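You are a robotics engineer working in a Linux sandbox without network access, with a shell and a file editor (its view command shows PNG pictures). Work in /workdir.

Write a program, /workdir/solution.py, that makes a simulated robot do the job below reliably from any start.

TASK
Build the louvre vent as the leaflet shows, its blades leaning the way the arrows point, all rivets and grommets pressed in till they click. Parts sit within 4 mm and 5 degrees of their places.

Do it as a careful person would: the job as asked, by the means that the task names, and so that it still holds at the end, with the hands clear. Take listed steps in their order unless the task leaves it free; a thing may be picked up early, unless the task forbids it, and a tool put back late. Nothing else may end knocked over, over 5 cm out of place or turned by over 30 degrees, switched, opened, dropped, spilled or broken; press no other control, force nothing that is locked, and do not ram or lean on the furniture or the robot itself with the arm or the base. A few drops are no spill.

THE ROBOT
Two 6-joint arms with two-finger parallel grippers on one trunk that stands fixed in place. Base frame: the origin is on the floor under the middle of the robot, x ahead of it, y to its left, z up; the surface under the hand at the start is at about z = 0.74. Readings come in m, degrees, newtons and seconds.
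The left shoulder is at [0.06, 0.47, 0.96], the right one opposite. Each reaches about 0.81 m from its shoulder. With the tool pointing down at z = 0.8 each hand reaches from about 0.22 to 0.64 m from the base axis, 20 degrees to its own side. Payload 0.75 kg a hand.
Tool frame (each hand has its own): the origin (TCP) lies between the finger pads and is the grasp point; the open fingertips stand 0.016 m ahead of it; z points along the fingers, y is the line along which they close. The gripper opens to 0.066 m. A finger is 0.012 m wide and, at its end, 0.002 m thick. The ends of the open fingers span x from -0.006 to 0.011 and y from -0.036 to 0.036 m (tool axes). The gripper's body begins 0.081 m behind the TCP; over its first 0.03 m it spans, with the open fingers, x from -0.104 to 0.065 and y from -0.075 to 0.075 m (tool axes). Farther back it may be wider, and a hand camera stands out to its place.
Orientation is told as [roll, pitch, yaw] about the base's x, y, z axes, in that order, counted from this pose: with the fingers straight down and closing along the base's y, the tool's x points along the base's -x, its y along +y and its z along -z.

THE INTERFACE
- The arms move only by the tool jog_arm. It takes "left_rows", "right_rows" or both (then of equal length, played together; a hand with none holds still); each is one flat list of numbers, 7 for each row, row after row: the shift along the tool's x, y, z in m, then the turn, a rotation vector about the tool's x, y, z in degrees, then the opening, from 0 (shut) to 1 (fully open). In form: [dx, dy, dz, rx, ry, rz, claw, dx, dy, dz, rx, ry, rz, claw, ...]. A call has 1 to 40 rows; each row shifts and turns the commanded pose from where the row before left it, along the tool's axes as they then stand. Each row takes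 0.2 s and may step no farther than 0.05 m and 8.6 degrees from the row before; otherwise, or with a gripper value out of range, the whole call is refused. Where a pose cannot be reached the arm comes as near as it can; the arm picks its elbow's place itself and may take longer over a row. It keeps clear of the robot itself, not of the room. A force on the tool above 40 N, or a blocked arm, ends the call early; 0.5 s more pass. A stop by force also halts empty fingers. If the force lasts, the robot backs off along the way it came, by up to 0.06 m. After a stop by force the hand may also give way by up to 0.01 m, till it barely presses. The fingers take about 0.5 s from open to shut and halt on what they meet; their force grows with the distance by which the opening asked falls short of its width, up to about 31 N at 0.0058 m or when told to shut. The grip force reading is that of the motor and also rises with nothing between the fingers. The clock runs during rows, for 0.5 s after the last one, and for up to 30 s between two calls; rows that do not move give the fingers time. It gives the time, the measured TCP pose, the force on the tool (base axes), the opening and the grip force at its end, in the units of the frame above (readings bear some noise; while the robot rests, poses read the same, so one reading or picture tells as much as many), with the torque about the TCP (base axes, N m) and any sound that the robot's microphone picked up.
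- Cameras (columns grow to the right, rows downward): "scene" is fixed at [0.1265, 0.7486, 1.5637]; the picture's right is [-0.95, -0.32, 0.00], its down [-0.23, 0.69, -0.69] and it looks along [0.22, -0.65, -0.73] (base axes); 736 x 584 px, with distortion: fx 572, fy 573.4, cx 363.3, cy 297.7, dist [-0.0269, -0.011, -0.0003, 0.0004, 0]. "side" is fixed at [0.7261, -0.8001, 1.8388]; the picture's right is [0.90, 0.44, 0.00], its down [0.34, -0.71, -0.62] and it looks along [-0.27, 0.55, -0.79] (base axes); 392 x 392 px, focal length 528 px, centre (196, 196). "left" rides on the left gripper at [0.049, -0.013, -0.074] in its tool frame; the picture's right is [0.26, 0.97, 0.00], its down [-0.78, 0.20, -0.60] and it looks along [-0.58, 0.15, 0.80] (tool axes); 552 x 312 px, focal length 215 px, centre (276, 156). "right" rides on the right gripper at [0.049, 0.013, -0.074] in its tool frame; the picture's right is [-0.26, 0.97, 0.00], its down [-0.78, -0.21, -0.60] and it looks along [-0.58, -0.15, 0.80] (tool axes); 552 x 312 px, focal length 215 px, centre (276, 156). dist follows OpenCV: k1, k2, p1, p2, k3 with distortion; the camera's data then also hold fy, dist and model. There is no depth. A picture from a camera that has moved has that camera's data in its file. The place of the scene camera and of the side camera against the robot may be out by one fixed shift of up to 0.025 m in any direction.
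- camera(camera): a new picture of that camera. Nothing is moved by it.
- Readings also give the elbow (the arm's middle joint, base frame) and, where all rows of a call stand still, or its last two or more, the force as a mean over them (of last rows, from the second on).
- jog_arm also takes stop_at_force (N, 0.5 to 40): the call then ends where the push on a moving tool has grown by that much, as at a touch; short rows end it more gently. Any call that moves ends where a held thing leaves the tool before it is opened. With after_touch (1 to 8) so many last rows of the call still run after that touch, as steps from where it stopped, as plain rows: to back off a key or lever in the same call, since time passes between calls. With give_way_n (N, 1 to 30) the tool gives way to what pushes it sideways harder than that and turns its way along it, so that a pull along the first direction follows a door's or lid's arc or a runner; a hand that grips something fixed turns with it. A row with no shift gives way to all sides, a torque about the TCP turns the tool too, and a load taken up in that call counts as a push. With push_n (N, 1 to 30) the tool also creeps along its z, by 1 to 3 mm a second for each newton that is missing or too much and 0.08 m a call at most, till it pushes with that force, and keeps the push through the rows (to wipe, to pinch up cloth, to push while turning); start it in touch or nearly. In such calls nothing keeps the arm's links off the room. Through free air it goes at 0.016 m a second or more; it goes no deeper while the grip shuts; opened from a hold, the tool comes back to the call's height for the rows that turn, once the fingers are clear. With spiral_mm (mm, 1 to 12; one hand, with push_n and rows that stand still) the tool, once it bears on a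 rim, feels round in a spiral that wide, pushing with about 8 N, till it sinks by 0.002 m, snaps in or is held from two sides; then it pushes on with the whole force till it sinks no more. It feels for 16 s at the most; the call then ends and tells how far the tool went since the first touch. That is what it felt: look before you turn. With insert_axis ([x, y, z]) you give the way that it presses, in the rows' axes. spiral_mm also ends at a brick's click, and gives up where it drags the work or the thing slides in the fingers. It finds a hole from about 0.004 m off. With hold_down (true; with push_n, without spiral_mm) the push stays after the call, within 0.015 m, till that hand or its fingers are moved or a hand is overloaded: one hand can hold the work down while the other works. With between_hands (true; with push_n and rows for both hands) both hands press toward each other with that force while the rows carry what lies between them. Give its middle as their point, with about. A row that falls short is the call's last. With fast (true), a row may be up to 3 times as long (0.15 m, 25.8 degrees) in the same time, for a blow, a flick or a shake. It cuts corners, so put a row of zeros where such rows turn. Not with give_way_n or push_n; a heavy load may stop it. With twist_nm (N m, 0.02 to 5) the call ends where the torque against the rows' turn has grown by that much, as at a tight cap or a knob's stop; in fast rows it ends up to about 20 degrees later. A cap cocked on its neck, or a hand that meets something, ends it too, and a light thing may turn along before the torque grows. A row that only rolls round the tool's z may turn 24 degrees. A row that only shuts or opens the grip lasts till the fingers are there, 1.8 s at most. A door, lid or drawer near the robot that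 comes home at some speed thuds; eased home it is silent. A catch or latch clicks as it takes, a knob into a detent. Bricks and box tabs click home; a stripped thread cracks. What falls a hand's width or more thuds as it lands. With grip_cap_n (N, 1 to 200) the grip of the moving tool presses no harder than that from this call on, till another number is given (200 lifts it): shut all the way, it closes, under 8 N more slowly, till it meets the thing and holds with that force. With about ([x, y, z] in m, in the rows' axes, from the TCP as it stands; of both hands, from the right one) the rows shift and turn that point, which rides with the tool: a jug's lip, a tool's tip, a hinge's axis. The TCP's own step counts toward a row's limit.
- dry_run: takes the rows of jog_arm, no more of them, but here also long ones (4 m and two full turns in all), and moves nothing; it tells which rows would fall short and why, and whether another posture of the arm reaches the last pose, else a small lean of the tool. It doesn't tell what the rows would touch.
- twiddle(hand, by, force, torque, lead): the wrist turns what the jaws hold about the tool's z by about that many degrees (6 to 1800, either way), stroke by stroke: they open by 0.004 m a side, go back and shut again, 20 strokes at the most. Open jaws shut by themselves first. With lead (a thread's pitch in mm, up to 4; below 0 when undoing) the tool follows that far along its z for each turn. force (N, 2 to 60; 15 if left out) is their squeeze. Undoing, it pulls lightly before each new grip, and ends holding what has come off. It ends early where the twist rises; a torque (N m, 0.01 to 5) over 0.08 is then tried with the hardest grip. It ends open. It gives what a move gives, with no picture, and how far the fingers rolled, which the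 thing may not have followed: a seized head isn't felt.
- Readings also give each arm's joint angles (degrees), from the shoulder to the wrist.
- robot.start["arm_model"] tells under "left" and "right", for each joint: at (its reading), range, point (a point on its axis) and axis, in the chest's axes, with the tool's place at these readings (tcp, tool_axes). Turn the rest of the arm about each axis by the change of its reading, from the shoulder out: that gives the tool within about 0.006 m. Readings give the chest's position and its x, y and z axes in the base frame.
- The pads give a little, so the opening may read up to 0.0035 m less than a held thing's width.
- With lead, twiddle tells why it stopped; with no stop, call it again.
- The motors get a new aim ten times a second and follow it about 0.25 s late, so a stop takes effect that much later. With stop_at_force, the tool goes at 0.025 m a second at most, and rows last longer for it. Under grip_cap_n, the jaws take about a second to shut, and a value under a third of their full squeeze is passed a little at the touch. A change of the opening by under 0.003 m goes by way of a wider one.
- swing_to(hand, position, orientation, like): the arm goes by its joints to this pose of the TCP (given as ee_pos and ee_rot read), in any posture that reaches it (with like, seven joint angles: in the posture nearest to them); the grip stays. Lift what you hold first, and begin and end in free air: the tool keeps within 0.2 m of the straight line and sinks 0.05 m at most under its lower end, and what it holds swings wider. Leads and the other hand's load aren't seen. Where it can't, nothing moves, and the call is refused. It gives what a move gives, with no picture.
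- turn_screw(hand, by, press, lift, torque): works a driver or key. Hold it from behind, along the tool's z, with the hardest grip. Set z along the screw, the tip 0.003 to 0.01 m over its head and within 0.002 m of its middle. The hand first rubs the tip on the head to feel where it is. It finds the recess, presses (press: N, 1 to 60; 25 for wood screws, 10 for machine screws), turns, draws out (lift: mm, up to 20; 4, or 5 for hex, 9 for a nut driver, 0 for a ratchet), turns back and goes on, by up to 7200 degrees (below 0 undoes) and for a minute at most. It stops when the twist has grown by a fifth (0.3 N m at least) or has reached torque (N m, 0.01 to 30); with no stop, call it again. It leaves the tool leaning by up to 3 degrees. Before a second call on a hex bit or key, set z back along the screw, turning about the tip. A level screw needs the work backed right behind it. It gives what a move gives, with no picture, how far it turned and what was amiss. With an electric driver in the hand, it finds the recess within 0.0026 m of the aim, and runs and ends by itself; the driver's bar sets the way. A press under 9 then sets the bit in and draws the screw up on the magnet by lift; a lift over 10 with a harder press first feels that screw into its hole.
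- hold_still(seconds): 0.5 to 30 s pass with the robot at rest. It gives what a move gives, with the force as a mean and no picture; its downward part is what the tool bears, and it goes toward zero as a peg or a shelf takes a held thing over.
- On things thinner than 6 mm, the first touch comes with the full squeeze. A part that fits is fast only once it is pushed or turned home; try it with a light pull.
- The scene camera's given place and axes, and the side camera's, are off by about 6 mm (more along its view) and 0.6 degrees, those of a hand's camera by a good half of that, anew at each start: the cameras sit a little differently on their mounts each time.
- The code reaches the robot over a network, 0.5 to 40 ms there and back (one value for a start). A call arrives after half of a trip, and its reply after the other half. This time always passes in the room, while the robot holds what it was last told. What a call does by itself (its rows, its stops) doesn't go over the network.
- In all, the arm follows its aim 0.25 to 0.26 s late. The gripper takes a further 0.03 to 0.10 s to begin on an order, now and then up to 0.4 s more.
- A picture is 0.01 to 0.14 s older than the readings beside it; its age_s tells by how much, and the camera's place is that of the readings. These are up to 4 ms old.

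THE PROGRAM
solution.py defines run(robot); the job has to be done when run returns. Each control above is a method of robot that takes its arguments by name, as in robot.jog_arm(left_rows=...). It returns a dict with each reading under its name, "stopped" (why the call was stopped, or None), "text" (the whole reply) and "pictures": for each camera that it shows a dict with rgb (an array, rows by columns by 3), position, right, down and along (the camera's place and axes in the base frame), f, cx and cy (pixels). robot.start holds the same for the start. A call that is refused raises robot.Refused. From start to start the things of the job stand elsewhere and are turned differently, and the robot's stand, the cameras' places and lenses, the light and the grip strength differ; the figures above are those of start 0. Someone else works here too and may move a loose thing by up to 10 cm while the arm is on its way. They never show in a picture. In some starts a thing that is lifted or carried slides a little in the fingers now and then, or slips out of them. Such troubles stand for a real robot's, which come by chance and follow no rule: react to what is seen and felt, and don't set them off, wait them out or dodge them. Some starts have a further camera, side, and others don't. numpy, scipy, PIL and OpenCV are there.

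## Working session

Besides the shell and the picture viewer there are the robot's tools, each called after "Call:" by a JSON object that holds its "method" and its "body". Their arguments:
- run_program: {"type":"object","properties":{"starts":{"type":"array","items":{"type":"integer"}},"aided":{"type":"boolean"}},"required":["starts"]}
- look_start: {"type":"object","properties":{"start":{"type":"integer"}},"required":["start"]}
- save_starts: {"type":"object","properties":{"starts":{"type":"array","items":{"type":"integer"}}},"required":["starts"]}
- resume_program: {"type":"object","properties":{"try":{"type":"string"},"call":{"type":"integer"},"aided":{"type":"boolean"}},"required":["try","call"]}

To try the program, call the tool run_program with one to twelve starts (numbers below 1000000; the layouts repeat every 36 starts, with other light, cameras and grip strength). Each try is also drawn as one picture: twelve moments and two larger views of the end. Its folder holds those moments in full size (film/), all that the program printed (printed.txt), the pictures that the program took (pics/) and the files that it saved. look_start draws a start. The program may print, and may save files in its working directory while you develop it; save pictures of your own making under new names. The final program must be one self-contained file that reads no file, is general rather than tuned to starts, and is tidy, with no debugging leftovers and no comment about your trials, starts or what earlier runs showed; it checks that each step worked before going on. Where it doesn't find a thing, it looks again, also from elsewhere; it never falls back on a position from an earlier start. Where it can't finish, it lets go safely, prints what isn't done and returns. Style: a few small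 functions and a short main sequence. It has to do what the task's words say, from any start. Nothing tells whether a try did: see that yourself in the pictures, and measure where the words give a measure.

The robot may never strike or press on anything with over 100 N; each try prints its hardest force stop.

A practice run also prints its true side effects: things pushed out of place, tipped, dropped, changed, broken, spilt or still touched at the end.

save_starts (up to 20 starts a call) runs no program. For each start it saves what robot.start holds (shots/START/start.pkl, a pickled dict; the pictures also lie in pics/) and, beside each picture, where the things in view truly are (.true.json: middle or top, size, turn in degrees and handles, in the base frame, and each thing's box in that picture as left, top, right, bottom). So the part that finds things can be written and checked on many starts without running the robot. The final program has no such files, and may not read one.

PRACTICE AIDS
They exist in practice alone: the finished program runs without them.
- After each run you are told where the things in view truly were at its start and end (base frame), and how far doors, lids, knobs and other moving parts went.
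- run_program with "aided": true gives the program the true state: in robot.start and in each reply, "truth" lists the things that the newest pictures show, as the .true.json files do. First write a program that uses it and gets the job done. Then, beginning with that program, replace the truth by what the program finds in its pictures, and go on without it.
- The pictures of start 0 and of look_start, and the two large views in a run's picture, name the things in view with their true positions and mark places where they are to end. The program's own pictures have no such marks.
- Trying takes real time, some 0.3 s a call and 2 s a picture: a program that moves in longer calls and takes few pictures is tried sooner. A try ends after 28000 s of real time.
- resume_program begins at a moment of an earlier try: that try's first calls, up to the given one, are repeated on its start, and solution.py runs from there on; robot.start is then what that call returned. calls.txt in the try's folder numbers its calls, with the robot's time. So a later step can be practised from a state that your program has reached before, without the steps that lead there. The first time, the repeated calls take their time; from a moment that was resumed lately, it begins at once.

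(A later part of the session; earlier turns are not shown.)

```bash
cd /workdir; cat src/g_arm.py src/h_cell.py src/i_find.py
```

```text
# ---------------------------------------------------------------- moving an arm

class Trouble(Exception):
    """A step did not go as it should."""


def raised(T, mm):
    return shift(z=mm * MM) @ T


class Arm:
    def __init__(self, cell, hand):
        self.cell, self.hand, self.side = cell, hand, 1 if hand == "left" else -1
        self.claw, self.parked, self.adrift = 1.0, False, True
        self.q = self.held = self.undo = self.view = None
        self.bias, self.friction = np.zeros(6), FRICTION
        self.offsets = Guess(cell.belief, np.zeros(6), np.diag((np.array([1.2, 0.6, 0.8, 3, 1.5, 1.8]) * DEG) ** 2))
        self.flex = Guess(cell.belief, np.zeros(6), doubt_of(0.8, 0.2))
        self.mount = Guess(cell.belief, MOUNTS[hand], doubt_of(3, 0.35))
        self.read(cell.robot.start)
        self.aim = chain(hand, self.q)[0]

    def other(self):
        return self.cell.arms[self.hand == "left"]

    def read(self, reply):
        axes = Rotation.from_euler("xyz", reply[self.hand + "_ee_rot"], degrees=True).as_matrix() @ DOWN
        self.note(pose(reply[self.hand + "_ee_pos"], axes))
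        self.opening, self.force = reply[self.hand + "_opening"], np.array(reply[self.hand + "_wrist_force"])

    def note(self, T):
        """Takes a reading of the tool's pose. What was learnt of the arm's flex fades as its posture changes."""
        q = joints_for(self.hand, T)
        keep = 1 if self.q is None else np.exp(-np.abs(q - self.q) @ [2, 2, 1.5, 1, 1, 0.7])
        self.q, self.flex.value = q, self.flex.value * keep
        self.flex.fade(keep, (1 - keep ** 2) * doubt_of(0.7, 0.2) + (1 - keep) ** 3 * doubt_of(2.5, 0.5))

    def pose(self, q=None):
        """Where the tool truly is when the joints read q."""
        return chain(self.hand, (self.q if q is None else q) + self.offsets.value)[0] @ nudge(self.flex.value)

    def eye(self):
        return self.pose() @ self.mount.value

    def joints(self, T):
        return joints_for(self.hand, T @ inv(nudge(self.flex.value))) - self.offsets.value

    def margin(self, T):
        """Degrees that the joints have to spare at this pose."""
        q = self.joints(T)
        return np.minimum(q - LOWEST, HIGHEST - q).min() / DEG

    def room(self, T, opening=None, ignore=()):
        """The gap in mm between the hand, with what it holds, and everything else."""
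        points = hand_points(self.opening if opening is None else opening)
        if self.held and self.held not in ignore:
            points = np.r_[points, carry(self.held.place.value, self.held.shape.surface())]
        return self.cell.clearance(carry(T, points), ignore) / MM

    def command(self, q):
        return chain(self.hand, np.clip(q - sag(self.hand, q), LOWEST - 4 * DEG, HIGHEST + 3.7 * DEG))[0]

    def swing(self, q):
        """Goes to these joint readings through free air, and so makes the commanded pose known."""
        T = self.command(q)
        self.cell.call("swing_to", hand=self.hand, position=T[:3, 3].tolist(), like=np.insert(q / DEG, 2, 0).tolist(),
                       orientation=Rotation.from_matrix(T[:3, :3] @ DOWN).as_euler("xyz", degrees=True).tolist())
        self.aim, self.adrift = T, False

    def send(self, aims):
        """Plays commanded poses, one a row."""
        rows = []
        for T in aims:
            step = gap(self.aim, T)
            for left in range(int(max(np.linalg.norm(step[:3]) / 0.047, np.linalg.norm(step[3:]) / DEG / 8.4)) + 1, 0, -1):
                step = gap(self.aim, T) / left
                rows.append([*step[:3], *step[3:] / DEG, self.claw])
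                self.aim = self.aim @ nudge(step)
        for first in range(0, len(rows), 40):
            reply = self.cell.call("jog_arm", **{self.hand + "_rows": np.ravel(rows[first:first + 40]).tolist()})
            if reply["stopped"] or "short by" in reply["text"]:
                self.aim, self.adrift = chain(self.hand, self.q)[0], True
                raise Trouble(f"the {self.hand} arm was stopped")

    def follow(self, path, push=None):
        """Runs through joint readings, leading each joint by its friction and by what the push (N) needs.

        Without a push the way is free, so the arm learns its friction from where it ends, and then rests."""
        T, jacobian = chain(self.hand, self.q)
        effort = 0 if push is None else jacobian[:3].T @ (push @ T[:3, :3]) / STIFFNESS
        ways = np.clip((np.diff([self.q, *path], axis=0) + effort) / (0.05 * DEG), -1, 1)
        aims = [self.command(q + effort + self.bias + self.friction * way) for q, way in zip(path, ways)]
        self.send(aims + [aims[-1]] + (push is None) * [aims[-1], self.command(path[-1] + self.bias)])
        if push is None:
            miss = np.clip(path[-1] - self.q, -0.4 * DEG, 0.4 * DEG) * [0.25, 0.3, 0.25, 0.1, 0.2, 0.1]
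            self.bias = np.clip(self.bias + miss, -0.7 * DEG, 0.7 * DEG)
            self.friction = np.clip(self.friction + miss * ways[-1], 0.5 * FRICTION, 1.5 * FRICTION)

    def line(self, start, end, speed):
        way = gap(start, end)
        count = int(max(np.linalg.norm(way[:3]), np.linalg.norm(way[3:]) / 4) / (0.2 * speed)) + 1
        return [np.clip(self.joints(start @ nudge(way * share)), LOWEST - 3 * DEG, HIGHEST + 2 * DEG) for share in np.arange(1, count + 1) / count]

    def glide(self, T, speed=0.06, push=None):
        self.follow(self.line(self.pose(), T, speed), push)

    def relax(self):
        self.send([self.command(self.q + self.bias)])

    def error(self, T):
        """How far the fingertips are from a pose, in mm; the height counts less."""
        way = carry(T, FINGERTIP) - carry(self.pose(), FINGERTIP)
        return max(np.linalg.norm(way * [1, 1, 0.6]), 0.07 * np.linalg.norm(gap(self.pose(), T)[3:])) / MM

    def settle(self, T, within, tries=6):
        """Corrects the pose in free air till it is within so many mm."""
        for attempt in range(tries):
            if self.error(T) < within * (1 + attempt / 8):
                break
            self.glide(T)
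            if self.force[2] > 20:
                self.glide(raised(self.pose(), 10))
                raise Trouble(f"the {self.hand} hand met something")

    def move(self, T):
        """Goes up, across and down to a pose, as low as is safe."""
        start = self.pose()
        for height in max(start[2, 3], T[2, 3]) + np.arange(0, 0.2, 0.02):
            ends = [shift(z=height - end[2, 3]) @ end for end in (start, T)]
            first, last = [np.clip(self.joints(end), LOWEST, HIGHEST) for end in ends]
            count = int(np.abs((last - first) / DEG / [3, 3, 5, 7, 7, 7.5]).max() * 1.2) + 1
            across = [first + (last - first) * share for share in np.interp(np.arange(1, count + 1) / count, (0, 0.15, 0.85, 1), (0, 0.08, 0.92, 1))]
            if all(self.room(self.pose(q)) > 15 for q in across):
                break
        if self.adrift:
            self.glide(ends[0])
            self.swing(first)
        self.bias = self.bias * [0, 0.7, 0.3, 0, 0, 0]
        self.follow(self.line(self.pose(), ends[0], 0.1) + across + self.line(ends[1], T, 0.1))

    def park(self):
        if not self.parked:
            self.move(hand_pose((0.34, self.side * 0.42, 0.98), -self.side * 10, 10))
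        self.parked = True

    def travel(self, T):
        self.other().park()
        self.parked = False
        self.move(T)

    def grip(self, width):
        self.claw = float(np.clip(width * MM / FULL_OPENING, 0, 1))
        self.send([self.aim] * 3)

    def look(self, *things):
        """Takes a picture and finds the camera's place by the fixed things. Tells whether these things are where they are thought to be."""
        self.view = View(self)
        self.view.locate()
        for landmark in self.cell.landmarks[2:]:
            landmark in things or self.view.sees(landmark)
        return all([self.view.sees(thing) for thing in things])


# ---------------------------------------------------------------- the parts and the work place

Grasp = namedtuple("Grasp", "pose width cost")


def grasp_at(point, lean=0, yaw=0, beyond=0):
    """The tool's pose in a part's frame: its fingertips lie so far beyond the point, leaning about their closing line."""
    return hand_pose(np.array(point) * MM, yaw) @ spin(Y, -lean) @ pose(Z * beyond * MM - FINGERTIP)


def edge_grasps(width, spots, lowest, leans, yaw=0):
    """Grasps at spots (x, y, cost) that keep the fingertips' lower corner at the height lowest."""
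    return [Grasp(grasp_at((x, y, lowest + 5 * abs(np.sin(lean * DEG))), lean, yaw), width, cost + abs(lean - 8) / 10)
            for x, y, cost in spots for lean in leans]


def pin_grasps(pin):
    """Grasps of a pin's head from above, from the side and from below, and of the whole pin by its ends."""
    for lean, sign in itertools.product((0, 10, 20, 30, 40, 50, 60, 70, 120, 130, 135, 140), (1, -1)):
        up = 2.6 + 5 * np.sin(lean * DEG) + 2.5 * abs(np.cos(lean * DEG))
        T = grasp_at((0, 0, up if lean < 90 else pin.height - up), sign * lean, beyond=2.5)
        yield Grasp(T, 2 * pin.radius, abs(min(lean, 70) - 12) / 10 + (sign < 0))
    for sign in (1, -1):
        yield Grasp(at(0, 0, (pin.height - pin.stem) / 2) @ spin(X, sign * 90) @ grasp_at((0, 0, -4.5)), pin.height + pin.stem, 6)


class Kind:
    """What all parts of one sort share: shape, grasps, how many turns about z leave them alike and, for pins, their tint."""

    def __init__(self, name, shape, grasps, turns, tint=None):
        self.name, self.shape, self.grasps, self.tint = name, shape, sorted(grasps, key=lambda grasp: grasp.cost), tint
        self.is_pin = tint is not None
        self.turns = [spin(Z, 360 * k / turns) for k in range(turns)]


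GROMMET_SHAPE, RIVET_SHAPE = Pin(8.85, 10, (0.75, 1.8), 4, 6, 3.4), Pin(7.3, 10, (0.8, 2.2), 2.8, 12)
BORDERS = [(x, y, -x / 12) for x in (-15, -39) for y in (86, -86)]
GROMMET = Kind("grommet", GROMMET_SHAPE, pin_grasps(GROMMET_SHAPE), 24, ((-1, 0, 0), -4.4))
RIVET = Kind("rivet", RIVET_SHAPE, pin_grasps(RIVET_SHAPE), 24, ((0, -1, 0), 0.3))
SCREEN = Kind("screen", screen_shape(), edge_grasps(12, ((0, 0, 0), (-8, 0, 1)), 5.5, (0, 10, 15, 20)), 2)
COMB = Kind("comb", comb_shape(), edge_grasps(11, ((0, -2, 0), (0, -26, 2)), 30, (0, 10, 20, 30, 40), 90), 1)
BLADE = Kind("blade", blade_shape(), edge_grasps(3, ((0, 0, 0), (0, -15, 0.3), (0, -30, 1)), 30, (0, 10, 20, 30), 90)
             + edge_grasps(3, ((0, 0, 8),), 40, (0, 20), 90), 2)
FRAME = Kind("frame", frame_shape(), edge_grasps(24, BORDERS, 5, (0, 10, 20, 30, 40)) + edge_grasps(24, BORDERS, 5, (0, -15, -30), 180), 1)


class Part(Thing):
    """A part of the kit. While it is lost, it is thought to be out of the way under the table."""

    def __init__(self, cell, kind, place, doubt):
        super().__init__(cell, kind.name, kind.shape, cell.board, place, doubt)
        self.kind, self.tried = kind, Counter()

    def lost(self):
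        return self.pose()[2, 3] < 0.6

    def lose(self, cell):
        self.hand_over(cell.table, doubt_of(1, 1), inv(cell.table.pose()) @ pose((*self.pose()[:2, 3], 0.5)))


def straight(*distances, way=Z):
    return [pose(way * mm * MM) for mm in distances]


class Seat:
    """A place for a part, with the steps that lead there: shifts and tilts in the carrier's axes. The fingers let go at the last one.

    A part snaps into it, is watched by the other hand on its way in, or need only be laid there roughly."""

    def __init__(self, carrier, place, steps, manner="plain", cost=0):
        self.carrier, self.place, self.steps, self.manner, self.cost = carrier, place, steps, manner, cost

    def pose(self, step=np.eye(4)):
        return self.carrier.pose() @ pose(self.place[:3, 3]) @ step @ pose(axes=self.place[:3, :3])

    def way(self):
        """The direction that leads out of the seat."""
        return unit((self.pose(self.steps[-2]) - self.pose(self.steps[-1]))[:3, 3])


class Cell:
    def __init__(self, robot):
        self.robot, self.belief, self.things, self.snaps = robot, Belief(), [], 0
        self.arms = Arm(self, "left"), Arm(self, "right")
        Thing(self, "robot", robot_shape(), None, np.eye(4), np.zeros((6, 6)))
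        self.table = Thing(self, "table", table_shape(), None, shift(0.57, -0.02, 0.752), doubt_of([100, 100, 4], [0.1, 0.1, 5]))
        self.board = Thing(self, "board", board_shape(), self.table, np.eye(4), doubt_of([1, 1, 0.01], [0.01, 0.01, 0.2]))
        self.housing = Thing(self, "housing", housing_shape(), self.board, np.eye(4), doubt_of([0.6, 0.6, 0.1], [0.02, 0.02, 0.3]))
        self.landmarks = [self.housing, self.board]
        self.grommets = [Part(self, GROMMET, at(-205, 189.9 + 55 * k, PLATE), doubt_of([0.8, 0.8, 0.5], 0.5)) for k in range(4)]
        self.screen = Part(self, SCREEN, at(42, -285.5, 0), doubt_of([3, 3, 0.2], [0.1, 0.1, 1]))
        self.combs = [Part(self, COMB, at(x, -0.5, 0), doubt_of([0.6, 2, 0.2], [0.1, 0.7, 0.3])) for x in (-155, -210)]
        self.blades = [Part(self, BLADE, at(-65 - 31 * k, -285.5, 0), doubt_of([0.6, 2, 0.2], [0.1, 1.5, 0.3])) for k in range(6)]
        self.frame = Part(self, FRAME, at(20, 300, -200), doubt_of(1, 1))
        self.rivets = [Part(self, RIVET, at(-180, 280, -200), doubt_of(1, 1)) for _ in range(4)]

    def clearance(self, points, ignore=()):
        things = [thing for thing in self.things if thing not in ignore and thing.carrier not in self.arms]
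        return min(thing.shape.distance(carry(inv(thing.pose()), points)) for thing in things)

    def jolt(self):
        """Allows for the little that fitting a part may have shifted the loose landmarks."""
        for thing in self.landmarks:
            thing.loosen([0.3, 0.3, 0.02], [0.01, 0.01, 0.1])

    def call(self, control, **arguments):
        """Makes a move, takes its readings and counts the pins that were heard to snap in and did not pop out."""
        try:
            reply = getattr(self.robot, control)(**arguments)
        except self.robot.Refused as refusal:
            raise Trouble(f"a move was refused ({refusal})") from refusal
        for arm in self.arms:
            arm.read(reply)
        heard = reply["text"].partition("heard:")[2].partition("\n")[0]
        self.snaps += heard.count("snap") + heard.count("click") - heard.count("pop")
        return reply


# ---------------------------------------------------------------- finding things

def viewpoints(arm, point, distance, slants, headings):
    """Poses of the hand from which its camera sees a point between the open fingers, at these slants and facing these ways."""
    camera = MOUNTS[arm.hand][:3, 3]
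    spot = camera + distance * unit(FINGERTIP + 0.02 * Z - camera)
    return [hand_pose(point, toward, slant - 22, toward) @ pose(-spot * far) for far in (1, 1.3, 1.7, 2.2) for slant in slants for toward in headings]


def look_at(cell, point, distance, slant=7, aside=0):
    """Takes a picture of a point with the nearer hand's camera, slanting by at least so many degrees and turned aside if it can."""
    arm = min(cell.arms, key=lambda arm: np.linalg.norm(point - SHOULDERS[arm.hand]) - 0.03 * arm.side)
    outward = heading(point - SHOULDERS[arm.hand])
    poses = [T for headings in ([outward + aside] if aside else [0, outward], [outward])
             for T in viewpoints(arm, point, distance, range(slant, 75, 7), headings)]
    arm.claw = 1.0
    arm.travel(max(poses, key=lambda T: min(arm.margin(T), arm.room(T, FULL_OPENING) - 15, 5)))
    arm.look()
    return arm.view


def watch(arm, point):
    """Brings a hand's camera to look in from its own side while the other hand works at a point."""
    def ease(T):
        apart = HAND_SHAPE.distance(carry(inv(arm.other().pose()) @ T, hand_points(FULL_OPENING))) / MM
        return min(arm.margin(T), arm.room(T, FULL_OPENING) - 25, apart - 50, 5)

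    arm.claw, arm.parked = 1.0, False
    arm.move(max(viewpoints(arm, point, 0.28, (43, 50, 36, 57), -arm.side * np.array([95, 85, 105, 70, 55, 40])), key=ease))


def calibrate(arm):
    """Takes up a known pose and learns the camera's place on the hand from the fingers."""
    arm.swing(joints_for(arm.hand, hand_pose((0.36, arm.side * 0.17, 1.04), 0, 15)))
    view = View(arm)
    view.blocked[:] = False
    view.fit(finger_outline(arm.opening), lambda: inv(arm.mount.value))


def find_housing(cell, anchor):
    """Finds the housing, and with it the place of what it rides on: the table with the board, or the board alone."""
    places = flat_places(cell.board.pose(), (0.15, 0.2), range(-12, 13, 4))
    for (x, y), arm in itertools.product(((0.42, 0.1), (0.5, 0.15), (0.38, 0)), cell.arms):
        arm.travel(hand_pose((x, arm.side * y, 1.02), -arm.side * 20, 22, -arm.side * 40))
        view = View(arm)
        quality, T = view.best_of(cell.housing.shape, view.likeliest(cell.housing.shape, places, 6), doubt_of([10, 10, 8], 3))
        if quality > FOUND:
            level = pose((*T[:2, 3], cell.board.pose()[2, 3]), turn(Z * heading(T[:3, 0]) * DEG))
            anchor.place.value = anchor.place.value @ inv(anchor.pose()) @ level @ inv(cell.housing.pose()) @ anchor.pose()
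            anchor.loosen([25, 25, 0.1], [0.01, 0.01, 4])
            cell.belief.measure(lambda: view.place_of(cell.housing), inv(arm.eye()) @ T, doubt_of(2, 0.5))
            if view.locate():
                return
    raise Trouble("the housing was not found")


def orient(cell, thing, mark):
    """Tells which way round a thing lies that looks alike after half a turn, but for a mark at this place (mm) on it."""
    odds = 0
    for side, distance in ((1, 0.2), (-1, 0.2), (1, 0.15), (-1, 0.15)):
        view = look_at(cell, carry(thing.pose(), np.array(mark) * [side, side, 1] * MM), distance, 25)
        odds += view.sees(thing) * (view.odds(thing, np.eye(4)) - view.odds(thing, spin(Z, 180)))
        if abs(odds) > 8:
            break
    if odds < 0:
        thing.place.reset(thing.place.value @ spin(Z, 180), doubt_of([1, 1, 0.5], [0.2, 0.2, 0.4]))


def rest_poses(cell, pin, eye, point):
    """How a pin may stand or lie on something, if its head is seen along the ray from the eye through the point."""
    half, board = pin.shape.height / 2, cell.board.pose()
    stances = [(np.eye(4), pin.shape.stem + half), (spin(X, 180), half)]
    stances += [(spin(Z, yaw) @ spin(Y, 90), pin.shape.radius) for yaw in range(0, 360, 20)]
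    for level, (stance, height) in itertools.product((TABLE, 0, FOOT, PLATE), stances):
        head = eye + (point - eye) * (board[2, 3] + (level + height) * MM - eye[2]) / (point - eye)[2]
        foot = head - Z * height * MM
        if cell.clearance(np.array([foot - 2 * MM * Z]), [pin]) < 3 * MM and cell.clearance(np.array([foot + 4 * MM * Z]), [pin]) > 0:
            yield pose(head) @ stance @ at(0, 0, -half)


def level_doubt(T, mm, degrees):
    """The doubt of a part at the pose T, told along and about the room's axes."""
    return moved_doubt(pose(axes=T[:3, :3].T), doubt_of(mm, degrees))


def strays(view, pin):
    """Blobs of a pin's tint that no other pin accounts for."""
    eye = view.arm.eye()[:3, 3]
    known = [carry(other.pose(), Z * 5 * MM) - eye for other in view.cell.things if other.shape is pin.shape and not other.lost()]
    return [point for point in view.blobs(*pin.kind.tint)
            if all(np.linalg.norm(np.cross(unit(point - eye), other)) > 11 * MM for other in known)]


def identify(cell, pin, point):
    """Has a close look at a blob from two sides, and takes it for the pin if it has its shape."""
    def fitted(T):
        return view.best_of(pin.shape, [T], level_doubt(T, [1.5, 1.5, 0.5], [0.5, 0.5, 7]), view.others(pin))

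    view = look_at(cell, point, 0.14, 30, 30)
    near = [blob for blob in strays(view, pin) if np.linalg.norm(blob - point) < 0.03]
    if not near:
        return False
    point = min(near, key=lambda blob: np.linalg.norm(blob - point))
    fits = sorted([fitted(T) for T in rest_poses(cell, pin, view.arm.eye()[:3, 3], point)], key=lambda fit: -fit[0])
    fits = [fit for fit in fits[:8] if fit[0] > SEEN - 0.05]
    if not fits:
        return False
    view = look_at(cell, fits[0][1][:3, 3], 0.14, 30, -30)
    quality, T = max([((first + second) / 2, T) for first, T in fits for second, T in [fitted(T)]], key=lambda fit: fit[0])
    if quality > SEEN:
        ground = cell.board if cell.board.shape.distance(carry(inv(cell.board.pose()), [T[:3, 3] * [1, 1, 0] + Z * 0.747])) < 0 else cell.table
        pin.hand_over(ground, level_doubt(T, [2, 2, 0.8], [0.5, 0.5, 5]), inv(ground.pose()) @ T)
        view.sees(pin)
    return quality > SEEN


def spot(view, part, point):
    """Looks in one picture for a part that rests on its foot, turned any way, near a point."""
    board = view.cell.board
    places = flat_places(pose((*point[:2], board.pose()[2, 3])), (0.12, 0.12), range(0, 180, 4))
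    for twin in [other for other in view.cell.things if other.shape is part.shape and not other.lost()]:
        places = places[np.abs(carry(inv(twin.pose()), places[:, :3, 3])[:, 0]) > 0.012]
    poses, doubt = view.likeliest(part.shape, places, 3), doubt_of([5, 5, 3], [2, 2, 3])
    quality, T = view.best_of(part.shape, [T @ spin(Z, yaw) for T in poses for yaw in (0, 90, 180, 270)], doubt, view.others(part))
    if quality > FOUND:
        part.hand_over(board, doubt, inv(board.pose()) @ T)
        view.sees(part)


def seek(cell, *parts):
    """Finds what it can of some lost parts of one kind, looking first where they were last and then all over the work place."""
    first = np.r_[parts[0].pose()[:2, 3], cell.board.pose()[2, 3]]
    points = carry(cell.board.pose(), [(x, y, 0) for x in (-0.21, -0.08, 0.08) for y in (-0.28, 0.05, 0.36)])
    for point in [first, *sorted(points, key=lambda point: np.linalg.norm(point - first))]:
        missing = [part for part in parts if part.lost()]
        if not missing:
            return
        view = look_at(cell, point, 0.36)
        if not missing[0].kind.is_pin:
            spot(view, missing[0], point)
            continue
        for blob in strays(view, missing[0])[:6]:
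            if missing and identify(cell, missing[0], blob):
                missing.pop(0)


def find(cell, part):
    """Makes sure that a part's place is known."""
    if part.lost():
        seek(cell, part)
        if part.lost():
            raise Trouble(f"the {part.name} was not found")
        if part.kind is FRAME:
            orient(cell, part, (81, 0, 20))
```

```bash
cd /workdir; cat src/c_match.py src/d_kin.py; cat debug.py; cat lg.sh summ.py blk.sh tr.py sh.py; ls runs | tail -14
```

```text
# ---------------------------------------------------------------- matching outlines to pictures

FOCAL, CENTRE, SIZE = 215.3, np.array([275.5, 155.5]), (552, 312)


def project(points):
    return FOCAL * points[..., :2] / np.maximum(points[..., 2:], 1e-3) + CENTRE


class Shape:
    """A rigid thing: the short straight pieces of its edges, and boxes that hide what is behind them."""

    def __init__(self):
        self.edges, self.boxes = np.zeros((0, 2, 3)), np.zeros((0, 2, 3))

    def path(self, points, closed=False, piece=8):
        points = np.array(points, float)
        for a, b in zip(points, np.roll(points, -1, 0) if closed else points[1:]):
            cuts = np.linspace(a, b, int(np.linalg.norm(b - a) / piece) + 2) * MM
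            self.edges = np.r_[self.edges, np.stack([cuts[:-1], cuts[1:]], 1)]
        return self

    def rect(self, xs, ys, z):
        return self.path([(xs[i], ys[j], z) for i, j in ((0, 0), (0, 1), (1, 1), (1, 0))], closed=True)

    def ring(self, x, y, z, radius):
        angles = np.arange(10) * np.pi / 5
        return self.path([(x + 1.04 * radius * np.cos(a), y + 1.04 * radius * np.sin(a), z) for a in angles], closed=True)

    def solid(self, xs, ys, zs):
        self.boxes = np.r_[self.boxes, [np.sort([xs, ys, zs]).T * MM]]
        return self

    def block(self, xs, ys, zs):
        for x, y in itertools.product(xs, ys):
            self.path([(x, y, zs[0]), (x, y, zs[1])])
        return self.rect(xs, ys, zs[0]).rect(xs, ys, zs[1]).solid(xs, ys, zs)

    def seen_from(self, eye):
        return self

    def surface(self):
        """Points along the edges of the shape's boxes."""
        shares = [share for share in itertools.product(np.linspace(0, 1, 5), repeat=3) if np.isin(share, (0, 1)).sum() > 1]
        return np.concatenate([low + np.array(shares) * (high - low) for low, high in self.boxes])

    def distance(self, points):
        """How far the nearest of these points lies from the shape's boxes."""
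        outside = np.maximum(self.boxes[:, 0] - points[:, None], points[:, None] - self.boxes[:, 1])
        return (np.linalg.norm(np.maximum(outside, 0), axis=2) + np.minimum(outside.max(2), 0)).min()

    def hides(self, T, points):
        """Which camera-frame points lie behind this shape at the camera-frame pose T."""
        if not len(self.boxes) or not len(points):
            return np.zeros(len(points), bool)
        eye = inv(T)[:3, 3]
        rays = (carry(inv(T), points) - eye + 1e-12)[:, None]
        a, b = (self.boxes[:, 0] + 1e-4 - eye) / rays, (self.boxes[:, 1] - 1e-4 - eye) / rays
        enter, leave = np.minimum(a, b).max(2), np.maximum(a, b).min(2)
        return ((enter < leave) & (leave > 0) & (enter < 0.992)).any(1)


def in_sight(shape, T, others):
    """What shows of a shape at the camera-frame pose T, with other shapes at their poses round it."""
    outline, seen = shape.seen_from(inv(T)[:3, 3]), Shape()
    middles = carry(T, outline.edges.mean(1))
    keep = np.flatnonzero((np.abs(project(middles) - CENTRE) < CENTRE + 50).all(1))
    for other, place in others:
        keep = keep[~other.hides(place, middles[keep])]
    seen.edges, seen.boxes = outline.edges[keep], outline.boxes
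    return seen


class Probes:
    """Edge evidence in a picture, sampled across each visible piece of a shape."""

    def __init__(self, image, blocked, shape, T, reach):
        ends = carry(T, shape.edges)
        middle = ends.mean(1)
        pixel, along = project(middle), np.diff(project(ends), axis=1)[:, 0]
        length = np.linalg.norm(along, axis=1)
        keep = np.flatnonzero((ends[..., 2].min(1) > 0.015) & (length > 1.5) & (pixel > 1).all(1) & (pixel < np.subtract(SIZE, 2)).all(1))
        keep = keep[~blocked[tuple(pixel[keep].round().astype(int).T[::-1])]]
        keep = keep[~shape.hides(T, middle[keep])]
        self.index, self.reach, self.count = keep, reach, len(keep)
        if not self.count:
            return
        self.pixel, middle, along, length = pixel[keep], middle[keep], along[keep], length[keep]
        self.normal = along[:, ::-1] * [1, -1] / length[:, None]
        self.weight = np.minimum(1, length / 10)
        slope = FOCAL / middle[:, 2:] * np.c_[self.normal, -(self.normal * middle[:, :2]).sum(1) / middle[:, 2]] @ T[:3, :3]
        self.jacobian = np.c_[slope, np.cross(shape.edges[keep].mean(1), slope)]
        self.evidence = self.sample(image, blocked, along)

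    def sample(self, image, blocked, along):
        """Log odds of an edge at each half pixel across each piece."""
        across = np.arange(-2 * self.reach - 1, 2 * self.reach + 2) / 2
        grid = (self.pixel[:, None, None] + np.linspace(-0.4, 0.4, 5)[:, None, None] * along[:, None, None]
                + across[:, None] * self.normal[:, None, None]).astype(np.float32).reshape(-1, len(across), 2)
        strips = cv2.remap(image, grid, None, cv2.INTER_CUBIC, borderMode=cv2.BORDER_REPLICATE).reshape(self.count, 5, -1, 3).mean(1)
        unseen = cv2.remap(blocked.view(np.uint8), grid[2::5], None, cv2.INTER_NEAREST, borderValue=1)[:, 1:-1] > 0
        strength = np.linalg.norm(strips[:, 2:] - strips[:, :-2], axis=2)
        nearby = cv2.dilate(strength, np.ones((1, 5)))
        odds = np.minimum(strength / 0.03, 6) ** 1.5 * (strength / (nearby + 1e-6)) ** 4
        return np.where(unseen, 0, np.log((0.3 + odds) / (0.6 + cv2.blur(odds, (41, 1), borderType=cv2.BORDER_REFLECT))))

    def score(self, twists, table):
        spot = np.clip(2 * (twists @ self.jacobian.T + self.reach) + 0.5, 0, 4 * self.reach).astype(int)
        return table[np.arange(self.count), spot] @ self.weight

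    def search(self, start, doubt, random):
        """The twist, within its doubt, that lays most pieces on edges: a swarm that narrows step by step."""
        root, stiffness = np.linalg.cholesky(doubt), np.linalg.inv(doubt)
        sight = (self.jacobian.T * self.weight) @ self.jacobian / self.weight.sum()
        swarm, blur = start + random.standard_normal((2500, 6)) @ root.T, self.reach / 5
        while True:
            width = 2 * int(blur) + 1
            table = cv2.GaussianBlur(cv2.dilate(self.evidence, np.ones((1, width))), (0, 0), blur + 0.3, sigmaY=1e-3)
            merit = 0.3 * self.score(swarm, table) - 0.5 * ((swarm - start) @ stiffness * (swarm - start)).sum(1)
            best = swarm[np.argsort(-merit)[:50]]
            if blur < 0.5:
                return best[0]
            step = np.linalg.cholesky(np.linalg.inv(4 * stiffness + 3 * sight / blur ** 2))
            swarm, blur = np.r_[best, np.repeat(best, 14, 0) + random.standard_normal((700, 6)) @ step.T], blur * 0.72

    def nearest_edges(self):
        """For each piece, the offset of the edge next to it and how far to trust it."""
        across = np.arange(-2 * self.reach, 2 * self.reach + 1) / 2
        belief = np.exp(self.evidence - 0.5 * (across / 1.0) ** 2) * (self.evidence > 0)
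        peak = across[belief.argmax(1)]
        belief = belief * (np.abs(across - peak[:, None]) < 1.1)
        total = belief.sum(1)
        return belief @ across / (total + 1e-9), self.weight * total / (total + 2)


def match(image, blocked, shape, prior, doubt):
    """Fits a shape's camera-frame pose. Gives the pose, its doubt and the share of edges that were found."""
    T, left, random = prior, doubt + doubt_of(0.01, 0.01), np.random.default_rng(0)
    doubt = left
    for round_ in range(5):
        probes = Probes(image, blocked, shape, T, 4)
        if probes.count < 8:
            return prior, doubt, 0.0
        if round_ < 2:
            spread = np.sqrt(np.percentile((probes.jacobian @ left * probes.jacobian).sum(1), 70))
            probes = Probes(image, blocked, shape, T, int(np.clip(3 * spread + 2, 4, 45)))
            T, left = T @ nudge(probes.search(np.zeros(6), left, random)), left / 9 + doubt_of(0.2, 0.05)
            continue
        offset, trust = probes.nearest_edges()
        weighted, stiffness = probes.jacobian.T * trust, np.linalg.inv(doubt)
        left = np.linalg.inv(stiffness + weighted @ probes.jacobian)
        T = T @ nudge(left @ (weighted @ offset + stiffness @ gap(T, prior)))
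    return T, left, trust.sum() / (probes.weight.sum() + 1.5 + len(shape.edges) / 200)


def edge_image(rgb):
    """Log brightness and two colour ratios, in which edges weigh alike under any light."""
    red, green, blue = np.log(cv2.GaussianBlur(rgb.astype(np.float32), (0, 0), 0.6) + 14).transpose(2, 0, 1)
    return np.dstack([(red + green + blue) / 3, 1.4 * (red - blue), 1.4 * (green - (red + blue) / 2)])


def sweep(image, blocked, shape, poses):
    """Scores many camera-frame poses by how well the shape's edges run along those of the picture."""
    slope = cv2.Sobel(image, -1, 1, 0) + 1j * cv2.Sobel(image, -1, 0, 1)
    field = np.where(blocked, 0, (slope ** 2).sum(2) / ((np.abs(slope) ** 2).sum(2) + 0.3 ** 2))
    field = np.pad(cv2.GaussianBlur(field.real, (0, 0), 2) + 1j * cv2.GaussianBlur(field.imag, (0, 0), 2), 1)
    edges, scores = shape.edges[::len(shape.edges) // 150 + 1].astype(np.float32), []
    for batch in np.array_split(poses.astype(np.float32), len(poses) // 2000 + 1):
        ends = project((edges.reshape(-1, 3) @ batch[:, :3, :3].transpose(0, 2, 1) + batch[:, None, :3, 3]).reshape(len(batch), -1, 2, 3))
        column, row = np.clip(ends.mean(2) + 1.5, 0, np.add(SIZE, 1)).astype(int).transpose(2, 0, 1)
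        along = (ends[:, :, 1] - ends[:, :, 0]) @ [1, -1j] + 1e-9
        scores.append(-(field[row, column] * (along / np.abs(along)) ** 2).real.mean(1))
    return np.concatenate(scores)


# ---------------------------------------------------------------- the arm's geometry

SHOULDERS = {"left": np.array([0.06, 0.47, 0.96]), "right": np.array([0.06, -0.47, 0.96])}
UPPER, FORE, HAND, BEND = 0.30585, 0.3, 0.2, 11.227 * DEG
DOWN = np.diag([-1.0, 1.0, -1.0])
LOWEST, HIGHEST = np.array([[-100, -70, 22, -110, 14, -170], [100, 66, 160, 110, 120, 170]]) * DEG
FRICTION = np.array([0.13, 1.0, 0.4, 0.12, 0.22, 0.25]) * DEG
STIFFNESS = np.array([145, 350, 330, 70, 300, 40])
SAG_PER_LEVER = np.array([0, 2.6, 1.4, 8, 2, 0]) * DEG
MOUNTS = {"left": nudge(np.r_[np.array([48.63, -12.87, -73.52]) * MM, np.array([-31.18, -23.98, 72.41]) * DEG]),
          "right": nudge(np.r_[np.array([48.58, 12.83, -74.2]) * MM, np.array([-25.67, -33.38, 100.76]) * DEG])}
FULL_OPENING, FINGERTIP = 66.2 * MM, np.array([3.7, 0, 15]) * MM


def chain(hand, q):
    """The tool's pose at the joint angles q, and how it moves (in its own axes) with each joint."""
    side = 1 if hand == "right" else -1
    T, joints = pose(SHOULDERS[hand]), []
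    for axis, angle, length in zip((side * Z, Y, Y, side * Z, Y, side * Z), q + [0, BEND, -BEND, 0, 0, 0], (0, UPPER, FORE, 0, HAND, 0)):
        joints.append((T[:3, 3], T[:3, :3] @ axis))
        T = T @ pose(axes=turn(axis * angle)) @ shift(z=length)
    places, axes = np.array(joints).transpose(1, 0, 2)
    return T, np.c_[np.cross(axes, T[:3, 3] - places) @ T[:3, :3], axes @ T[:3, :3]].T


def joints_for(hand, T):
    """The elbow-up joint angles for a tool pose; the arm is straight if the pose is too far."""
    side = 1 if hand == "right" else -1
    wrist = carry(T, -HAND * Z) - SHOULDERS[hand]
    elbow = np.arccos(np.clip((wrist @ wrist - UPPER ** 2 - FORE ** 2) / (2 * UPPER * FORE), -1, 1))
    waist = np.arctan2(wrist[1], wrist[0])
    shoulder = np.arctan2(np.hypot(*wrist[:2]), wrist[2]) - np.arctan2(FORE * np.sin(elbow), UPPER + FORE * np.cos(elbow))
    W = (turn(waist * Z) @ turn((shoulder + elbow) * Y)).T @ T[:3, :3]
    roll, pitch, twist = np.arctan2(W[1, 2], W[0, 2]), np.arccos(np.clip(W[2, 2], -1, 1)), np.arctan2(W[2, 1], -W[2, 0])
    return np.array([side * waist, shoulder - BEND, elbow + BEND, side * roll, pitch, side * twist])


def hand_pose(place, yaw=0, lean=0, toward=0):
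    """Fingers down and turned by yaw, then leaning by so many degrees so that they point to the heading toward."""
    across = np.array([np.sin(toward * DEG), -np.cos(toward * DEG), 0])
    return pose(place, turn(across * lean * DEG) @ turn(Z * yaw * DEG) @ DOWN)


def sag(hand, q):
    """How far the arm's weight draws each joint from its command."""
    T, jacobian = chain(hand, q)
    return -SAG_PER_LEVER * (jacobian.T @ np.r_[T[2, :3], np.cross([-0.01, 0, -0.11], T[2, :3])])


def finger_corners(opening, side):
    """One finger's cross sections, from the tip to its root."""
    sections = ((15, -1.2, 8.6, 0, 2), (0, -6.5, 11.5, 1.5, 10), (-20, -14, 16, 3.6, 20.5),
                (-42, -21.7, 20.5, 5.8, 32), (-52, -24, 30, 7, 38), (-62, -25, 30, 7, 38))
    return np.array([[(x * MM, side * (opening / 2 + y * MM), z * MM) for x in section[:2] for y in section[2:]] for z, *section in sections])


def hand_points(opening):
    """Points on the fingers, the gripper's body, its cameras and the wrist."""
    body = [(x, y, z) for xs, ys, zs in (((-20, 20), range(-75, 76, 25), (-65, -85)), ((45, 65), (-25, 0, 25), (-64, -85)),
                                         ((-104, -80, -55), (-25, 0, 25), (-85, -125)), ((-50, 50), (-45, 45), (-170, -235)))
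            for x in xs for y in ys for z in zs]
    fingers = np.array([finger_corners(opening, side) for side in (-1, 1)])
    between = [fingers[:, :-1] + np.diff(fingers, axis=1) * share for share in np.arange(4) / 4]
    return np.r_[np.reshape(between, (-1, 3)), np.array(body) * MM]


def finger_outline(opening):
    """The edges of both fingers, as the hand's camera sees them when they are open."""
    outline = Shape()
    for side in (-1, 1):
        for line in (((-17.4, 4.5, -30), (-1.2, 0, 15), (8.6, 0, 15)), ((8.6, 1.9, 15), (15.8, 16.9, -20)),
                     ((-7.7, 4.5, -30), (2, 2.1, -2.1), (8, 4.5, -30))):
            outline.path([(x, side * (opening / MM / 2 + y), z) for x, y, z in line], piece=4)
    return outline


def finger_mask(mount, opening):
    mask = np.zeros(SIZE[::-1], np.uint8)
    for side in (-1, 1):
        pixels = project(carry(inv(mount), finger_corners(opening, side)))
        for pair in zip(pixels, pixels[1:]):
            cv2.fillConvexPoly(mask, cv2.convexHull(np.concatenate(pair).round().astype(np.int32)), 1)
    return cv2.dilate(mask, np.ones((5, 5), np.uint8)) > 0


# ================================================================ development hooks
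import pickle, time, traceback
np.set_printoptions(precision=1, suppress=True, linewidth=220)
LOG, TXT, FITS, NP, CAP = [], [], [], [0], 2100
def say(*a):
    TXT.append(' '.join(str(x) for x in a))
def show6(e): return np.r_[e[:3] * 1e3, e[3:] / DEG].round(1)
class Spy:
    def __init__(s, robot): s.r = robot; s.start = robot.start; s.Refused = robot.Refused; s.n = 0; s.truth = robot.start.get('truth'); s.t = 0
    def __getattr__(s, name):
        def call(**k):
            s.n += 1
            if s.t > CAP: raise SystemError('time cap')
            try: r = getattr(s.r, name)(**k)
            except s.r.Refused as e: say('REFUSED', s.n, name, e); LOG.append((name, k, str(e))); raise
            LOG.append((name, k, {a: (b if a != 'pictures' else {c: {u: v for u, v in p.items() if u != 'rgb'} for c, p in b.items()}) for a, b in r.items()}))
            s.t = r.get('t', s.t)
            if name == 'camera': NP[0] += 1; s.truth = r.get('truth')
            else:
                extra = [l for l in r['text'].split('\n') if not l.startswith(('t:', 'left_', 'right_', 'chest', 'left joints', 'right joints'))]
                if extra or r['stopped']: say(f'  ! call {s.n} t{s.t}', r['stopped'], ' | '.join(extra)[:300])
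            return r
        return call
_fit, _match, _view, QS = View.fit, match, View.__init__, []
def match(*a):
    r = _match(*a); QS.append(r[2]); return r
def view_init(self, arm): _view(self, arm); self.number = NP[0]
View.__init__ = view_init
def fit(self, shape, function, others=(), loose=()):
    QS.clear(); a = function(); ok = _fit(self, shape, function, others, loose); b = function()
    name = next((t.name for t in self.cell.things if t.shape is shape), 'all')
    wide = ok and len(QS) > 1 and QS[1] > max(0.6, QS[0] + 0.11); q = QS[1] if wide else QS[0]
    FITS.append((self.number, self.arm.hand, name, q, a, b, self.arm.opening, self.arm.mount.value, None))
    if q > 0: say(f'    pic {self.number} {self.arm.hand[0]} {name} ' + ('WIDE ' if wide else '') + 'q' + '/'.join(f'{x:.2f}' for x in QS), show6(gap(a, b)))
    return ok
View.fit = fit
_best = View.best_of
def best_of(self, shape, poses, doubt, others=()):
    q, T = _best(self, shape, poses, doubt, others)
    if q > 0.5 or len(poses) > 1: say(f'    best pic {NP[0]} q{q:.2f}', None if T is None else (T[:3, 3] * 1e3, T[:3, 2].round(1), round(heading(T[:3, 0]))))
    return q, T
View.best_of = best_of
SPY = []
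def stamp(): return f'[call {SPY[0].n} t{SPY[0].t:.0f}]'
def traced(name, before=None, after=None):
    f = globals()[name]
    def g(*a, **k):
        if before: say(name, stamp(), before(*a, **k))
        try: r = f(*a, **k)
        except Trouble as e:
            if not hasattr(e, 'told'): e.told = 1; say('TROUBLE', stamp(), name, e)
            raise
        if after: say(name + ' ->', stamp(), after(r, *a, **k))
        return r
    globals()[name] = g
def lean_of(T): return round(np.arccos(np.clip(-T[2, 2], -1, 1)) / DEG)
traced('next_move', None, lambda m, cell, part, seats: f'{part.name} NO PLAN' if m.arm is None else f'{part.name} {m.arm.hand} cost {m.cost:.1f} lean {lean_of(part.pose() @ m.grasp.pose)}>{lean_of(m.seat.pose() @ m.turn @ m.grasp.pose)} from {(inv(cell.board.pose()) @ part.pose())[:3, 3] * 1e3} to {m.seat.place[:3, 3] * 1e3} final {m.seat in seats}')
traced('take_hold', None, lambda r, arm, thing, grasp: f'{r} {thing.name} opening {arm.opening * 1e3:.1f} err {show6(gap(thing.pose() @ grasp.pose, arm.pose()))} q {arm.q / DEG}')
traced('seek', lambda cell, *p: p[0].name, lambda r, cell, *p: [((inv(cell.board.pose()) @ x.pose())[:3, 3] * 1e3).round().tolist() + [round(float(x.pose()[2, 2]), 1), round(heading(x.pose()[:3, 0]))] for x in p])
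traced('next_leg', None, lambda r, cell, goal: f'{r[0].hand} rail {r[1].pose[:3, 3] * 1e3} leg {r[2] * 1e3} left {show6(gap(cell.board.pose(), goal))}')
traced('pull', None, lambda r, arm, way: f'{r * 1e3} F {arm.force}')
traced('slide_board', None, lambda r, cell, goal, w: f'{show6(gap(cell.board.pose(), goal()))} board {cell.board.pose()[:3,3]*1e3} {heading(cell.board.pose()[:3,0]):.1f}')
traced('sits', None, lambda r, move, part: f'{r} {part.name} {show6(gap(move.seat.pose() @ move.turn, part.pose()))}')
traced('orient', None, lambda r, cell, thing, mark: f'{thing.name} {heading(thing.pose()[:3,0]):.0f}')
traced('thumb', lambda *a: '')
traced('cramped', None, lambda r, move: f'{r} {show6(gap(move.grasp.pose, inv(move.arm.held.place.value)))}')
for n in ('pick', 'put', 'press', 'find_housing', 'bring', 'slide_board'): traced(n)
for n in ('recover', 'put_back'): traced(n, lambda *a: '')
_lag, _advance, _odds, MOVE = lag, advance, View.odds, []
def miss_of(move, step):
    A, B = move.seat.pose(step), move.arm.held.pose() @ inv(move.turn); R = move.seat.carrier.pose()[:3, :3]
    return np.r_[(B - A)[:3, 3] @ R * 1e3, A[:3, :3] @ gap(A, B)[3:] @ R / DEG].round(1)
def lag(part, T, way):
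    r = _lag(part, T, way); move, step = MOVE
    if move.arm.held is None: say(f'  sitlag {r:.1f}'); return r
    say(f'  at {np.linalg.norm(step[:3, 3]) * 1e3:.0f} lag {r:.1f}', miss_of(move, step), 'F', move.arm.force.round()); return r
def advance(move, step):
    aside = step @ inv(move.seat.steps[1])
    if abs(aside[2, 3]) < 1e-5 and np.abs(aside[:3, 3]).max() < 0.0022 and np.abs(aside[:3, :3] - np.eye(3)).max() < 1e-4:
        say('  lined', stamp(), miss_of(move, move.seat.steps[0]), 'aside', aside[:2, 3] * 1e3, 'waist', round(heading(move.arm.pose()[:3, 3] - SHOULDERS[move.arm.hand])))
    MOVE[:] = move, step; return _advance(move, step)
def odds(self, thing, turned):
    r = _odds(self, thing, turned); say(f'    odds {r:.1f}'); return r
View.odds = odds
def truth_of(cell, thing, centre):
    p = carry(thing.pose(), np.array(centre) * MM)
    T = [t for t in cell.robot.truth or [] if thing.name in t['name']]
    if T:
        t = min(T, key=lambda t: np.linalg.norm(t['centre'] - p)); say('  truth', thing.name, (t['centre'] - p) * 1e3, t['yaw'], t['tilt'])
_print = print
def print(*a): say('PRINT', *a); _print(*a)
def guarded(main):
    def run(robot):
        t0 = time.process_time(); spy = Spy(robot); SPY[:] = [spy]
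        try: main(spy)
        except Exception: say(traceback.format_exc()[-900:]); print(traceback.format_exc()[-120:])
        open('log.txt', 'w').write('\n'.join(TXT) + '\n')
        pickle.dump(({k: v for k, v in robot.start.items() if k != 'pictures'}, LOG, FITS), open('log.pkl', 'wb'))
        print('calls', spy.n, 'pics', NP[0], 'sim', spy.t, 'cpu', round(time.process_time() - t0))
    return run
#!/bin/bash
# lg.sh run [from-pattern] : short log
sed -n "/${2:-.}/,\$p" runs/$1/log.txt | grep -v -e "^    pic [0-9]* . [a-z]* q0.[5-9]" -e "^    best" -e "^seek \[" -e "^    pic .* comb q" -e "heard: snap$" -e "^next_leg" -e "^pull" -e odds -e "None stops so far" -e "^    pic .* \(all\|housing\|board\) q" | sed '/^Traceback/,$d; /File "/,$d' | sed 's/  */ /g; s/\[ /[/g; s/ \]/]/g; s/-0\. /0 /g; s/-0\.\]/0]/g; s/\. / /g; s/\.\]/]/g; s/\[call /[/; s/ -> / /; s/ ! call / !/; s/ waist.*//; s/ aside \[0 0\]//; s/ q \[.*//' | cut -c1-170
import re,sys,glob
run,kind=sys.argv[1],sys.argv[2]
for d in sorted(glob.glob(f'runs/{run}_start*'),key=lambda s:int(s.split('start')[-1])):
    out=[];cur=None
    for l in open(d+'/log.txt'):
        if l.startswith('next_move'):
            cur=kind in l
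            if cur and 'NO PLAN' not in l and (not out or out[-1][2:]): out.append('|'+re.search(r'(left|right)',l).group(1)[0])
        elif not cur or not out: continue
        elif l.startswith('take_hold') and 'board' not in l: out[-1]+='('+re.search(r'opening (\S+)',l).group(1)+')'
        elif l.startswith('  lined'): out[-1]+='*'
        elif l.startswith('thumb'): out[-1]+='T'
        elif 'heard' in l: out[-1]+='s' if 'snap' in l else 'P'
        elif l.startswith('TROUBLE'): out[-1]+='!'
        elif l.startswith('sits'):
            v=[float(x) for x in l[l.rindex('[')+1:l.rindex(']')].split()];out[-1]+=f" {'' if 'True' in l else 'F'}{v[0]:.0f},{v[2]:.0f}"
    print(d.split('start')[-1],' '.join(out))
blk () 
{ 
    ./lg.sh $1 | awk -v k="$2" -v n=$3 '/^next_move/{if($0~k)c++; else if(c>=n)c=99} c==n' | sed 's/lined \[[0-9]* t[0-9]*\]/L/; s/^ at //'
}
# tr.py run a b : truth of blades near the housing, in the combs' frame, at each picture between calls a and b
exec(open('dv.py').read())
run,a,b=sys.argv[1],int(sys.argv[2]),int(sys.argv[3]);name=sys.argv[4] if len(sys.argv)>4 else 'blade'
d,start,LOG,FITS,pics=load(run);last=set();p=0;C=None
for n,(nm,k,r) in enumerate(LOG,1):
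    if nm!='camera' or isinstance(r,str): continue
    p+=1;T=r['truth'];c=sorted([t['centre'] for t in T if 'comb' in t['name']],key=lambda v:v[1])
    if len(c)==2: c=np.array(c);C=pose([*c.mean(0)[:2],.752])@spin(Z,heading(c[1]-c[0])-90)
    if a<=n<=b and C is not None:
        now=[(tuple((carry(inv(C),t['centre'])*1e3).round(1).tolist()),t['yaw'],t['tilt']) for t in T if name in t['name']]
        new=[x for x in now if not any(np.abs(np.subtract(x[0],y[0])).max()<.9 and x[1:]==y[1:] for y in last)]
        new=[x for x in new if x[0][2]>40 and x[0][2]!=52]
        if new: print(n,'pic',p,k['camera'][0],*[str(x).replace('.0','') for x in new])
        last=now+[y for y in last if len(now)<6 and abs(y[0][2]-52)<1]
# sh.py run cols scale picnos... : pictures with fitted outlines
exec(open('dv.py').read())
d,start,LOG,FITS,pics=load(sys.argv[1]);S={'board':board_shape(),'housing':housing_shape(),**{k.name:k.shape for k in(GROMMET,RIVET,SCREEN,COMB,BLADE,FRAME)}}
ims=[]
for a in sys.argv[4:]:
    n=int(a.rstrip('r'));F=[f for f in FITS if f[0]==n and f[2] in S and a[-1]!='r'];rgb=rgb_of(pics[n])
    im=draw(rgb,[(S[f[2]].seen_from(inv(f[5])[:3,3]),f[5]) for f in F],finger_mask(F[0][7],F[0][6]) if F else None,s=float(sys.argv[3]),gamma=.65)
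    cv2.putText(im,f'{n} '+' '.join(f'{f[2]}{f[3]:.2f}' for f in F),(3,14),0,.5,(0,255,255));ims.append(im)
sheet(ims,int(sys.argv[2]))
014_start66
014_start8
015_start102
015_start74
015_start75
015_start78
015_start80
015_start82
015_start83
015_start85
015_start86
015_start91
015_start97
015_start98
```

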